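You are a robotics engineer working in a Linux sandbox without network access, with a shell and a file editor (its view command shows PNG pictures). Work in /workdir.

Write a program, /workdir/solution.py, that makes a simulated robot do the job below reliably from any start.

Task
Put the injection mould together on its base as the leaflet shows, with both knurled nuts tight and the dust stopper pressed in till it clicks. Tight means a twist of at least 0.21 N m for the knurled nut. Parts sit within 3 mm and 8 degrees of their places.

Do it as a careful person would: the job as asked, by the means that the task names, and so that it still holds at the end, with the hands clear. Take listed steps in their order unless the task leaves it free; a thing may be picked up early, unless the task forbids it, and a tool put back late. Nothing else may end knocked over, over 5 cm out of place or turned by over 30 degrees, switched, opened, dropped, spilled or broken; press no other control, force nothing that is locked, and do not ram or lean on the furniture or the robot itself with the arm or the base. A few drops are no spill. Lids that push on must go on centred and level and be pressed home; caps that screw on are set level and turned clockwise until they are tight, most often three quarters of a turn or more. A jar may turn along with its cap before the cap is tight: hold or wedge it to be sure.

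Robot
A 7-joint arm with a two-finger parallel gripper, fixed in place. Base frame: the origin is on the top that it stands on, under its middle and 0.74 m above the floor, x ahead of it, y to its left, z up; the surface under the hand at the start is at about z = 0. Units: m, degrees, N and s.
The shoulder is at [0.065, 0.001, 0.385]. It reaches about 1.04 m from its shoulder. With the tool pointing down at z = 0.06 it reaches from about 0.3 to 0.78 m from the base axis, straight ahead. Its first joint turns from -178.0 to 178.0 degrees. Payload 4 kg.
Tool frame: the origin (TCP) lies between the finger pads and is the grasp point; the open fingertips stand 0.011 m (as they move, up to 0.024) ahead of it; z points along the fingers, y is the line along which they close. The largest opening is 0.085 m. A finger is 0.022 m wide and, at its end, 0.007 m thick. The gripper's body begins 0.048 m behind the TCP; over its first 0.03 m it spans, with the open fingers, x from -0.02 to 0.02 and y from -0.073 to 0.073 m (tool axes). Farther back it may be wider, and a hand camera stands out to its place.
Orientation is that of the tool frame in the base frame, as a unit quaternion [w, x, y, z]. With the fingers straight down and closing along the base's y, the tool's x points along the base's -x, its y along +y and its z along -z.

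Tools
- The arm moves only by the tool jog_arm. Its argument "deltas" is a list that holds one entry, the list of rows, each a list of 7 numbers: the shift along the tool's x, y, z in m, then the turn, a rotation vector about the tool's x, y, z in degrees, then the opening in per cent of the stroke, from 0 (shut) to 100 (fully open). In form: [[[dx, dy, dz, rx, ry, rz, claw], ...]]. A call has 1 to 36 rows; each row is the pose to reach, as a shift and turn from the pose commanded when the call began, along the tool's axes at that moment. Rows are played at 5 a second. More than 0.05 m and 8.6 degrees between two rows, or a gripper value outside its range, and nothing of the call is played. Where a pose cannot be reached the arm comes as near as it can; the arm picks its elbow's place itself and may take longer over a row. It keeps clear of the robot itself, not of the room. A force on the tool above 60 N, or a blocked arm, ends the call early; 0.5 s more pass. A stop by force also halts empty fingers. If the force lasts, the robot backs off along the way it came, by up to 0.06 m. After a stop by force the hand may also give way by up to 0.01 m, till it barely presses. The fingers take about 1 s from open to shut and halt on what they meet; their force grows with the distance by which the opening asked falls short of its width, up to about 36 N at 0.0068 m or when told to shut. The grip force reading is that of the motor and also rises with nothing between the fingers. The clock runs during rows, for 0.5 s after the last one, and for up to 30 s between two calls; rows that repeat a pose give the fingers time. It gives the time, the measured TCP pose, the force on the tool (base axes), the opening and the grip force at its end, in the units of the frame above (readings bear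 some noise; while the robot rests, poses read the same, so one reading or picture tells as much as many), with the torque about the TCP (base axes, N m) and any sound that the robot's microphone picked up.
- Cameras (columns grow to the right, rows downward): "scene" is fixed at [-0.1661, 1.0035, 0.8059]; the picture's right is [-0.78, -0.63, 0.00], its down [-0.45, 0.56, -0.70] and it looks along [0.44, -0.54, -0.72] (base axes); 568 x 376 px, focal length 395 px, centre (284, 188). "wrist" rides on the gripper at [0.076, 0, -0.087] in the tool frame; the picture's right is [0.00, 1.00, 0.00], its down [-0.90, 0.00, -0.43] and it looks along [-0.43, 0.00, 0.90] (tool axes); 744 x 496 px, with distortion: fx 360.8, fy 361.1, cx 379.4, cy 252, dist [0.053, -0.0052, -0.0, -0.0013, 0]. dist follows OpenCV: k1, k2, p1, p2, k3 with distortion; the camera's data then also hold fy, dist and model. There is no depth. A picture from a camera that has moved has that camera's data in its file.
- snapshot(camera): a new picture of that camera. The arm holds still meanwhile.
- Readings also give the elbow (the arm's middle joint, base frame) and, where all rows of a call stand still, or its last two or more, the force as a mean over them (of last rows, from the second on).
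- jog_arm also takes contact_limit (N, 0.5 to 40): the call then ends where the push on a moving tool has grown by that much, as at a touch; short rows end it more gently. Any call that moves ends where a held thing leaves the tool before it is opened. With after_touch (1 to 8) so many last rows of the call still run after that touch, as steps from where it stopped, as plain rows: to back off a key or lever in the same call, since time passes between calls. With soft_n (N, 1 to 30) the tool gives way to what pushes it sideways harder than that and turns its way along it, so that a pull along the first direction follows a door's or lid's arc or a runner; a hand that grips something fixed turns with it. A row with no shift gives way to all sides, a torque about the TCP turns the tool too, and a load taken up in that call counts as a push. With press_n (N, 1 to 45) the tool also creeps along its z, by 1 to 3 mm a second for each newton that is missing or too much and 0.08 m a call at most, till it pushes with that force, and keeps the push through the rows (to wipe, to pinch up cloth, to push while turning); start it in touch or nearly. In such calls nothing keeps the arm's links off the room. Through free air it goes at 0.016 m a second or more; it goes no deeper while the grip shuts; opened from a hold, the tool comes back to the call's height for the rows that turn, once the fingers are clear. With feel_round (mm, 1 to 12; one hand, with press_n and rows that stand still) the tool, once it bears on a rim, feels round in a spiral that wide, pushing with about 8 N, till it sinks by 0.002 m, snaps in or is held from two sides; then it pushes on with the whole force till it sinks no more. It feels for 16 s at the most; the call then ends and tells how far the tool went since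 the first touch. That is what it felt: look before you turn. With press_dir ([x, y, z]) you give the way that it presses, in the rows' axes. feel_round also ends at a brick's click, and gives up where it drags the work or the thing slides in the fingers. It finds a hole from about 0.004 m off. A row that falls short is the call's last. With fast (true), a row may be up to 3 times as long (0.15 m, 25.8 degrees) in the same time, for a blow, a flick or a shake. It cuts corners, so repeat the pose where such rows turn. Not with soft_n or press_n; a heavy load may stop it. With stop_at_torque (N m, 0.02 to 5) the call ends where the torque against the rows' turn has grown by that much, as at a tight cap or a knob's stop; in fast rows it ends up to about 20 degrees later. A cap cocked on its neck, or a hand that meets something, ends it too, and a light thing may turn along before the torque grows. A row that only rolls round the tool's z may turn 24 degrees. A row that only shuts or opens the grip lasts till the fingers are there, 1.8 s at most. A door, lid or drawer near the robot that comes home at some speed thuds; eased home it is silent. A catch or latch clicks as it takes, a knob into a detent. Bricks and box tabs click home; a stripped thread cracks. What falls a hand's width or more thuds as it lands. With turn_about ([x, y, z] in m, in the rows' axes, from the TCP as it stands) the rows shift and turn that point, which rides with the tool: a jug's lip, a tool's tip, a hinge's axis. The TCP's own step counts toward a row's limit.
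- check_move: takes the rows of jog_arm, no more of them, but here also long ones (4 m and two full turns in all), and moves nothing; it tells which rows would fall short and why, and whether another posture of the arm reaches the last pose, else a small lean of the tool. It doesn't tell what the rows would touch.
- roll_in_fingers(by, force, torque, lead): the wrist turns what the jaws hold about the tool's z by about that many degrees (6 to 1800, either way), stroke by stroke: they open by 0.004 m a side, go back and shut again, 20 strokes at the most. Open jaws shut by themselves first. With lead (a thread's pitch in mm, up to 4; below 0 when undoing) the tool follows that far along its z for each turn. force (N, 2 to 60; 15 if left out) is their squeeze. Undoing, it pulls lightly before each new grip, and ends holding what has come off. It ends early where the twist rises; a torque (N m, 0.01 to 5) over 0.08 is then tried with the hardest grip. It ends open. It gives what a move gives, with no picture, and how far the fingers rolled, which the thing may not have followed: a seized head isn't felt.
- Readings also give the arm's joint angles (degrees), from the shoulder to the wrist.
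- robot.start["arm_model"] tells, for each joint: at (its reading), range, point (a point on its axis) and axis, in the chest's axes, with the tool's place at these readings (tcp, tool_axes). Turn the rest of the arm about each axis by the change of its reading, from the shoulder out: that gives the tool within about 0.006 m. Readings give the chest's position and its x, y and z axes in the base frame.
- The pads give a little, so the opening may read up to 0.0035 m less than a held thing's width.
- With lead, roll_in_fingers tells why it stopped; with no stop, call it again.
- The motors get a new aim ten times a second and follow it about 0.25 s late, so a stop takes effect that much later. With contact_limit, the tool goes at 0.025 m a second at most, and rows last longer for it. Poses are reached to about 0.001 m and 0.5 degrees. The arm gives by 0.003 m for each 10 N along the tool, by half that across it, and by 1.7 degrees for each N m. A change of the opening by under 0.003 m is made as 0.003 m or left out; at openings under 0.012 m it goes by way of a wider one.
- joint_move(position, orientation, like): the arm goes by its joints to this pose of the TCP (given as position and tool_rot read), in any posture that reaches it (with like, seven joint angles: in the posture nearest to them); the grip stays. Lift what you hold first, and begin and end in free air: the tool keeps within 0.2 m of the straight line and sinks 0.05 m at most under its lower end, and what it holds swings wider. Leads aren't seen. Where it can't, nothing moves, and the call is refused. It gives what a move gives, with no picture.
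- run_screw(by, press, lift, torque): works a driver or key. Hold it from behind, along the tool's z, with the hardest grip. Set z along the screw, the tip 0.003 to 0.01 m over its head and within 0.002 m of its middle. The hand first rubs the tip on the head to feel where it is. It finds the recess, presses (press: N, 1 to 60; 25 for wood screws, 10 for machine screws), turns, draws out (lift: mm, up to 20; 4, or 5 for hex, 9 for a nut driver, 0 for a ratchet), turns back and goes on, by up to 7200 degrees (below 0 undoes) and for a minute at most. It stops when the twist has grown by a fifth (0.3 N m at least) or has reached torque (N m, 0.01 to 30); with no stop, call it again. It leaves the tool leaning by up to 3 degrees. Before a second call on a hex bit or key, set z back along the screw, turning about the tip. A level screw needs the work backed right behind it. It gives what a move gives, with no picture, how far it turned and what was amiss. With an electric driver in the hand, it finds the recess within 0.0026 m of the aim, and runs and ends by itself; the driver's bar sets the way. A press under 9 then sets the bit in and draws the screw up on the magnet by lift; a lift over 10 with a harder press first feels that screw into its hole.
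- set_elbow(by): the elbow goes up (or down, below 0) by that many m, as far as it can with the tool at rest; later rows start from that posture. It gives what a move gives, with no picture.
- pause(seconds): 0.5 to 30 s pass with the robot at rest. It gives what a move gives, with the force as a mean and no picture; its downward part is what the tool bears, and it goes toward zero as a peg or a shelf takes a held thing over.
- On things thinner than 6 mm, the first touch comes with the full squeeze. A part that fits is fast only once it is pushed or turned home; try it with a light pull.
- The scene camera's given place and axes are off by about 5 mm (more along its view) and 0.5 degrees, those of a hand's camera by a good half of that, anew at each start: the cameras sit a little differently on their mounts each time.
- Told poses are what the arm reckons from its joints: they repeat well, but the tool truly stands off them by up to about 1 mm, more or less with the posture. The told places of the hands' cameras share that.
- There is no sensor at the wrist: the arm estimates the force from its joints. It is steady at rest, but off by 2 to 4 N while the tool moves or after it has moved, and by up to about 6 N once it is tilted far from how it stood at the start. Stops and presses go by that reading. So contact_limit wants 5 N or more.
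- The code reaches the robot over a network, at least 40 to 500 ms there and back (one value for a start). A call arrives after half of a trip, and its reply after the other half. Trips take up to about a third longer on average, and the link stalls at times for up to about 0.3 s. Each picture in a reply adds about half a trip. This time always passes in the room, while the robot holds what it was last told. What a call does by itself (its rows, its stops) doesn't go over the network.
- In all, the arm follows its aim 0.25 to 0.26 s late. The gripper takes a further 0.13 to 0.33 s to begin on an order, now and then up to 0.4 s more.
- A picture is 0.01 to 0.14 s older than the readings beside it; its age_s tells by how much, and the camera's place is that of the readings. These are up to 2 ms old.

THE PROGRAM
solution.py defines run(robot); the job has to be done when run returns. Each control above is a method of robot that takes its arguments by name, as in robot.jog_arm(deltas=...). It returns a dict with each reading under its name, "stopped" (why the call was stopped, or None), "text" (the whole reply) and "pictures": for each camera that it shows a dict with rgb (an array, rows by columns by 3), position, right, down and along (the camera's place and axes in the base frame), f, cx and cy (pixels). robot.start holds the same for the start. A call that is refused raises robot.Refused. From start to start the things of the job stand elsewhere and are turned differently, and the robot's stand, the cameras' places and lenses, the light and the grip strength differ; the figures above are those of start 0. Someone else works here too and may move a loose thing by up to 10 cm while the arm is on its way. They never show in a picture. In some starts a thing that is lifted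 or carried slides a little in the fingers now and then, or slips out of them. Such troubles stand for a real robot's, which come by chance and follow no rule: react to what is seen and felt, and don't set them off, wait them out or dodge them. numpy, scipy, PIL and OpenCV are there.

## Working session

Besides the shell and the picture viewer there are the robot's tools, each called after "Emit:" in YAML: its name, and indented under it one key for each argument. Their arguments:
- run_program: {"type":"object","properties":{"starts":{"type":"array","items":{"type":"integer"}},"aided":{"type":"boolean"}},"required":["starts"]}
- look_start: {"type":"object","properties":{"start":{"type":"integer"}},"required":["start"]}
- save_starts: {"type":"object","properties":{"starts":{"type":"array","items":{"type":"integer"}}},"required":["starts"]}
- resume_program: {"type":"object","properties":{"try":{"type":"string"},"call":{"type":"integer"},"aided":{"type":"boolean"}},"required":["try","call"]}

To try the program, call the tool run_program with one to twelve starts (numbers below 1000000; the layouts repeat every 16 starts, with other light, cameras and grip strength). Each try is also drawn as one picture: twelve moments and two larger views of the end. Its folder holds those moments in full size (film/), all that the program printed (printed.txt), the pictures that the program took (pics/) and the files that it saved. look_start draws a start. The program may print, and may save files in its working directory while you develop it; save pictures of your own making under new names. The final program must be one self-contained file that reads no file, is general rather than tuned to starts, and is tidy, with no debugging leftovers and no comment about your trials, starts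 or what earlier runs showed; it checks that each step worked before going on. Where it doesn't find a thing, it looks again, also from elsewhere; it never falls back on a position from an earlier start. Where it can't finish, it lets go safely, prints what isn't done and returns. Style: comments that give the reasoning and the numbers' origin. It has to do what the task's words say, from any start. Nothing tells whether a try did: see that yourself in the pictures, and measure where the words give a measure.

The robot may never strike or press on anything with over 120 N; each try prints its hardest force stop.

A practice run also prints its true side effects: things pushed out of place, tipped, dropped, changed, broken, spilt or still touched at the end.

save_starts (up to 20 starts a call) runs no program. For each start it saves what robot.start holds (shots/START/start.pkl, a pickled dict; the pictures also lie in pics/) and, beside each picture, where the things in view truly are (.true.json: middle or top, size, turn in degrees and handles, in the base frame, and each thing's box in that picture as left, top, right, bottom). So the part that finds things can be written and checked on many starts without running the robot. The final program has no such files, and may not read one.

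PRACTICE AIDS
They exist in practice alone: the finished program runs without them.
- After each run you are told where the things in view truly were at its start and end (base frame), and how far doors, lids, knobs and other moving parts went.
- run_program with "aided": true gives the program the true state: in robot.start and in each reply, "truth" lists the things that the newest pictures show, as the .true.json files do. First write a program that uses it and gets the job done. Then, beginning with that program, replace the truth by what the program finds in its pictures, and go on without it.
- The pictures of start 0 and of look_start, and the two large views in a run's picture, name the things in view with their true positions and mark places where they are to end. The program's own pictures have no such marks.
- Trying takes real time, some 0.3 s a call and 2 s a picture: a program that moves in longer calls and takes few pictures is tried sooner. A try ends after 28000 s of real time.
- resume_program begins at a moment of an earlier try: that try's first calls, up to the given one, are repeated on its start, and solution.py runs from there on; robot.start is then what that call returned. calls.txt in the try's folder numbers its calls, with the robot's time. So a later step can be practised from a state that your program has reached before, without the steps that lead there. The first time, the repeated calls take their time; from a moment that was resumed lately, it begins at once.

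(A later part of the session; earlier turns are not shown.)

Emit:
run_program:
  starts: [42,27,28,29,30,31]

```text
start 42: the program ran to its end; ended at 1544 s after 630 calls; force stops 0; side effects: none; picture: runs/024_start42/film.png
truly, at the start (base frame, m): ejector plate middle [0.157, 0.367, 0.006], turned 24.0 degrees; retainer plate middle [0.334, 0.337, 0.005], turned -126.0 degrees; core plate middle [0.165, 0.093, 0.01], turned 88.0 degrees; cavity plate middle [0.174, 0.237, 0.009], turned -2.0 degrees; ejector pin middle [0.468, 0.304, 0.048], turned 2.0 degrees; ejector pin middle [0.508, 0.305, 0.048], turned 2.0 degrees; ejector pin middle [0.548, 0.306, 0.048], turned 2.0 degrees; ejector pin middle [0.588, 0.307, 0.048], turned 2.0 degrees; spacer block middle [0.316, 0.045, 0.026], turned -17.0 degrees; return spring middle [0.713, 0.365, 0.015], turned -126.0 degrees; core insert middle [0.455, 0.043, 0.01], turned 89.0 degrees; spacer block middle [0.024, 0.264, 0.026], turned -36.0 degrees; return spring middle [0.434, 0.089, 0.015], turned -66.0 degrees; core insert middle [0.63, 0.149, 0.01], turned 62.0 degrees; sprue bush middle [0.834, 0.338, 0.017], turned -177.0 degrees; locating ring middle [0.765, 0.106, 0.006], turned -60.0 degrees
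truly, at the end (base frame, m): ejector plate middle [0.426, 0.185, 0.026], turned 0.0 degrees; retainer plate middle [0.426, 0.185, 0.037], turned 180.0 degrees; core plate middle [0.426, 0.185, 0.082], turned 0.0 degrees; cavity plate middle [0.426, 0.185, 0.101], turned 0.0 degrees; spacer block middle [0.356, 0.185, 0.046], turned 0.0 degrees; spacer block middle [0.496, 0.185, 0.046], turned 180.0 degrees; sprue bush middle [0.426, 0.186, 0.109], turned -172.0 degrees; locating ring middle [0.426, 0.185, 0.116], turned -75.0 degrees; knurled nut middle [0.356, 0.185, 0.118], turned -40.0 degrees; knurled nut middle [0.496, 0.185, 0.118], turned -30.0 degrees; dust stopper middle [0.426, 0.186, 0.129], turned -134.0 degrees; pin block middle [0.578, 0.307, 0.012], turned 2.0 degrees; leaflet middle [0.366, 0.545, 0.133], turned 3.0 degrees
Trying again: the arm did not get there.
The mould is together, both nuts are tight and the stopper has clicked in.

start 27: the program ran to its end; ended at 1663 s after 542 calls; force stops 0; side effects: none; picture: runs/024_start27/film.png
truly, at the start (base frame, m): ejector plate middle [0.22, 0.335, 0.006], turned 45.0 degrees; retainer plate middle [0.472, 0.242, 0.005], turned -8.0 degrees; core plate middle [0.347, -0.095, 0.01], turned 122.0 degrees; cavity plate middle [0.273, 0.188, 0.009], turned -12.0 degrees; ejector pin middle [0.626, 0.219, 0.048], turned -7.0 degrees; ejector pin middle [0.666, 0.214, 0.048], turned -7.0 degrees; ejector pin middle [0.705, 0.21, 0.048], turned -7.0 degrees; ejector pin middle [0.745, 0.205, 0.048], turned -7.0 degrees; spacer block middle [0.415, 0.378, 0.026], turned -60.0 degrees; return spring middle [0.387, 0.299, 0.015], turned 20.0 degrees; core insert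 middle [0.337, 0.289, 0.01], turned 77.0 degrees; spacer block middle [0.085, 0.29, 0.026], turned -159.0 degrees; return spring middle [0.76, 0.095, 0.015], turned 78.0 degrees; core insert middle [0.692, 0.298, 0.01], turned 12.0 degrees; sprue bush middle [0.575, 0.068, 0.012], turned 8.0 degrees; locating ring middle [0.857, 0.122, 0.006], turned 168.0 degrees
truly, at the end (base frame, m): ejector plate middle [0.476, 0.135, 0.026], turned 0.0 degrees; retainer plate middle [0.476, 0.135, 0.037], turned 0.0 degrees; core plate middle [0.476, 0.135, 0.082], turned -180.0 degrees; cavity plate middle [0.476, 0.135, 0.101], turned 0.0 degrees; spacer block middle [0.406, 0.135, 0.046], turned -180.0 degrees; spacer block middle [0.546, 0.135, 0.046], turned -180.0 degrees; sprue bush middle [0.476, 0.135, 0.109], turned 64.0 degrees; locating ring middle [0.476, 0.135, 0.116], turned 123.0 degrees; knurled nut middle [0.406, 0.135, 0.118], turned -68.0 degrees; knurled nut middle [0.546, 0.135, 0.118], turned -124.0 degrees; dust stopper middle [0.476, 0.135, 0.129], turned -137.0 degrees; pin block middle [0.735, 0.206, 0.012], turned -7.0 degrees; leaflet middle [0.476, 0.519, 0.133], turned 0.0 degrees
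The mould is together, both nuts are tight and the stopper has clicked in.

start 28: the program ran to its end; ended at 1882 s after 869 calls; force stops 0; side effects: none; picture: runs/024_start28/film.png
truly, at the start (base frame, m): ejector plate middle [0.617, 0.338, 0.006], turned -163.0 degrees; retainer plate middle [0.498, -0.063, 0.005], turned -118.0 degrees; core plate middle [0.31, 0.184, 0.01], turned -116.0 degrees; cavity plate middle [0.504, 0.111, 0.009], turned -147.0 degrees; ejector pin middle [0.385, -0.177, 0.048], turned -134.0 degrees; ejector pin middle [0.358, -0.206, 0.048], turned -134.0 degrees; ejector pin middle [0.33, -0.235, 0.048], turned -134.0 degrees; ejector pin middle [0.302, -0.263, 0.048], turned -134.0 degrees; spacer block middle [0.765, 0.233, 0.026], turned -1.0 degrees; return spring middle [0.331, -0.144, 0.015], turned 109.0 degrees; core insert middle [0.176, -0.369, 0.01], turned -135.0 degrees; spacer block middle [0.67, 0.141, 0.026], turned -60.0 degrees; return spring middle [0.076, -0.375, 0.015], turned -179.0 degrees; core insert middle [0.248, -0.15, 0.01], turned -5.0 degrees; sprue bush middle [0.391, -0.086, 0.017], turned 123.0 degrees; locating ring middle [0.088, -0.286, 0.006], turned -127.0 degrees
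truly, at the end (base frame, m): ejector plate middle [0.325, -0.008, 0.026], turned -135.0 degrees; retainer plate middle [0.325, -0.008, 0.037], turned -135.0 degrees; core plate middle [0.324, -0.008, 0.082], turned -135.0 degrees; cavity plate middle [0.325, -0.008, 0.101], turned -135.0 degrees; spacer block middle [0.375, 0.042, 0.046], turned 45.0 degrees; spacer block middle [0.275, -0.057, 0.046], turned 45.0 degrees; sprue bush middle [0.391, -0.086, 0.017], turned 123.0 degrees; locating ring middle [0.088, -0.286, 0.006], turned -127.0 degrees; knurled nut middle [0.198, -0.243, 0.008], turned 83.0 degrees; knurled nut middle [0.721, 0.262, 0.008], turned 135.0 degrees; dust stopper middle [0.206, -0.115, 0.01], turned 119.0 degrees
Stopped: the nut could not be put in. Not done: nut, nut, bush, ring, stopper.

start 29: the program ran to its end; ended at 1934 s after 411 calls; force stops 0; side effects: none; picture: runs/024_start29/film.png
truly, at the start (base frame, m): ejector plate middle [0.285, 0.348, 0.006], turned 145.0 degrees; retainer plate middle [0.353, 0.114, 0.005], turned -5.0 degrees; core plate middle [0.188, 0.206, 0.01], turned -175.0 degrees; cavity plate middle [-0.041, 0.404, 0.009], turned 160.0 degrees; ejector pin middle [0.466, 0.39, 0.048], turned 0.0 degrees; ejector pin middle [0.506, 0.39, 0.048], turned 0.0 degrees; ejector pin middle [0.546, 0.39, 0.048], turned 0.0 degrees; ejector pin middle [0.586, 0.39, 0.048], turned 0.0 degrees; spacer block middle [0.116, 0.302, 0.026], turned 3.0 degrees; return spring middle [0.631, 0.33, 0.015], turned 49.0 degrees; core insert middle [0.757, 0.411, 0.01], turned -69.0 degrees; spacer block middle [0.177, 0.42, 0.026], turned 144.0 degrees; return spring middle [0.611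, 0.453, 0.015], turned 161.0 degrees; core insert middle [0.548, 0.289, 0.01], turned 68.0 degrees; sprue bush middle [0.379, 0.443, 0.017], turned 135.0 degrees; locating ring middle [0.56, 0.111, 0.006], turned -151.0 degrees
truly, at the end (base frame, m): ejector plate middle [0.376, 0.235, 0.026], turned 0.0 degrees; retainer plate middle [0.353, 0.114, 0.005], turned -5.0 degrees; core plate middle [0.188, 0.206, 0.01], turned -175.0 degrees; cavity plate middle [-0.041, 0.404, 0.009], turned 160.0 degrees; ejector pin middle [0.454, 0.388, 0.047], turned 0.0 degrees; ejector pin middle [0.166, 0.4, 0.005], turned -19.0 degrees; ejector pin middle [0.546, 0.39, 0.048], turned 0.0 degrees; ejector pin middle [0.598, 0.378, 0.046], turned 1.0 degrees; spacer block middle [0.446, 0.235, 0.046], turned 0.0 degrees; return spring middle [0.631, 0.33, 0.015], turned 49.0 degrees; core insert middle [0.757, 0.411, 0.01], turned -69.0 degrees; spacer block middle [0.306, 0.235, 0.046], turned 0.0 degrees; return spring middle [0.4, 0.34, 0.015], turned 159.0 degrees; core insert middle [0.548, 0.289, 0.01], turned 68.0 degrees; sprue bush middle [0.379, 0.443, 0.017], turned 135.0 degrees; locating ring middle [0.56, 0.111, 0.006], turned -151.0 degrees
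Trying again: there is no way to take hold of the pin.
Trying again: the fingers missed the pin.
Trying again: there is no way to take hold of the pin.
Trying again: there is no way to take hold of the pin.
Trying again: the fingers missed the pin.
Trying again: there is no way to take hold of the pin.
Trying again: the fingers missed the pin.
Trying again: there is no way to take hold of the pin.
Trying again: there is no way to take hold of the pin.
Trying again: the pin is not where it seemed to be.
Trying again: the pin is not where it seemed to be.
Stopped: the pin could not be put in. Not done: pin, pin, retainer, spring, spring, core, insert, insert, cavity, nut, nut, bush, ring, stopper.

start 30: the program ran to its end; ended at 1650 s after 611 calls; force stops 0; side effects: none; picture: runs/024_start30/film.png
truly, at the start (base frame, m): ejector plate middle [0.132, 0.492, 0.006], turned 50.0 degrees; retainer plate middle [0.282, 0.421, 0.005], turned 41.0 degrees; core plate middle [0.226, 0.176, 0.01], turned 107.0 degrees; cavity plate middle [0.261, 0.317, 0.009], turned -1.0 degrees; ejector pin middle [0.617, 0.315, 0.048], turned 13.0 degrees; ejector pin middle [0.656, 0.324, 0.048], turned 13.0 degrees; ejector pin middle [0.695, 0.333, 0.048], turned 13.0 degrees; ejector pin middle [0.734, 0.342, 0.048], turned 13.0 degrees; spacer block middle [0.453, 0.089, 0.026], turned -89.0 degrees; return spring middle [0.651, 0.43, 0.015], turned -53.0 degrees; core insert middle [0.435, 0.375, 0.01], turned 104.0 degrees; spacer block middle [0.068, 0.264, 0.026], turned 84.0 degrees; return spring middle [0.701, 0.218, 0.015], turned 166.0 degrees; core insert middle [0.644, 0.021, 0.01], turned -10.0 degrees; sprue bush middle [0.716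, 0.428, 0.017], turned 35.0 degrees; locating ring middle [0.925, 0.312, 0.006], turned 26.0 degrees
truly, at the end (base frame, m): ejector plate middle [0.476, 0.235, 0.026], turned 0.0 degrees; retainer plate middle [0.476, 0.235, 0.037], turned 0.0 degrees; core plate middle [0.476, 0.235, 0.082], turned 0.0 degrees; cavity plate middle [0.476, 0.235, 0.101], turned 0.0 degrees; spacer block middle [0.406, 0.235, 0.046], turned 180.0 degrees; spacer block middle [0.546, 0.235, 0.046], turned 0.0 degrees; sprue bush middle [0.476, 0.235, 0.109], turned 35.0 degrees; locating ring middle [0.476, 0.235, 0.116], turned 13.0 degrees; knurled nut middle [0.546, 0.235, 0.118], turned 116.0 degrees; knurled nut middle [0.406, 0.235, 0.118], turned 123.0 degrees; dust stopper middle [0.476, 0.235, 0.129], turned 27.0 degrees; pin block middle [0.724, 0.339, 0.012], turned 13.0 degrees; leaflet middle [0.431, 0.618, 0.133], turned 0.0 degrees
The mould is together, both nuts are tight and the stopper has clicked in.

start 31: the program ran to its end; ended at 2877 s after 990 calls; force stops 0; side effects: none; picture: runs/024_start31/film.png
truly, at the start (base frame, m): ejector plate middle [0.359, 0.032, 0.006], turned 137.0 degrees; retainer plate middle [0.452, 0.094, 0.005], turned -53.0 degrees; core plate middle [0.264, -0.088, 0.01], turned -138.0 degrees; cavity plate middle [0.237, 0.237, 0.009], turned -117.0 degrees; ejector pin middle [0.559, -0.101, 0.048], turned -45.0 degrees; ejector pin middle [0.588, -0.129, 0.048], turned -45.0 degrees; ejector pin middle [0.616, -0.158, 0.048], turned -45.0 degrees; ejector pin middle [0.644, -0.186, 0.048], turned -45.0 degrees; spacer block middle [0.324, 0.185, 0.026], turned 0.0 degrees; return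 spring middle [0.622, -0.29, 0.015], turned -165.0 degrees; core insert middle [0.644, -0.347, 0.01], turned -175.0 degrees; spacer block middle [0.149, -0.179, 0.026], turned 177.0 degrees; return spring middle [0.299, -0.165, 0.015], turned -36.0 degrees; core insert middle [0.77, -0.181, 0.01], turned -176.0 degrees; sprue bush middle [0.424, -0.262, 0.011], turned 114.0 degrees; locating ring middle [0.799, -0.335, 0.006], turned -134.0 degrees
truly, at the end (base frame, m): ejector plate middle [0.432, -0.17, 0.026], turned 135.0 degrees; retainer plate middle [0.452, 0.094, 0.005], turned -53.0 degrees; core plate middle [0.264, -0.088, 0.01], turned -138.0 degrees; cavity plate middle [0.237, 0.237, 0.009], turned -117.0 degrees; ejector pin middle [0.454, -0.176, 0.064], turned 167.0 degrees; ejector pin middle [0.438, -0.192, 0.064], turned -12.0 degrees; ejector pin middle [0.616, -0.158, 0.048], turned -45.0 degrees; ejector pin middle [0.644, -0.186, 0.048], turned -45.0 degrees; spacer block middle [0.382, -0.12, 0.046], turned -42.0 degrees; return spring middle [0.622, -0.29, 0.015], turned -165.0 degrees; core insert middle [0.644, -0.347, 0.01], turned -175.0 degrees; spacer block middle [0.482, -0.22, 0.046], turned 137.0 degrees; return spring middle [0.299, -0.165, 0.015], turned -36.0 degrees; core insert middle [0.77, -0.181, 0.01], turned -176.0 degrees; sprue bush middle [0.424, -0.262, 0.011], turned 114.0 degrees; locating ring middle [0.799, -0.335, 0.006], turned -134.0 degrees
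Trying again: the ejector slipped from the fingers.
Stopped: the pin could not be put in. Not done: pin, pin, pin, pin, retainer, spring, spring, core, insert, insert, cavity, nut, nut, bush, ring, stopper.
```

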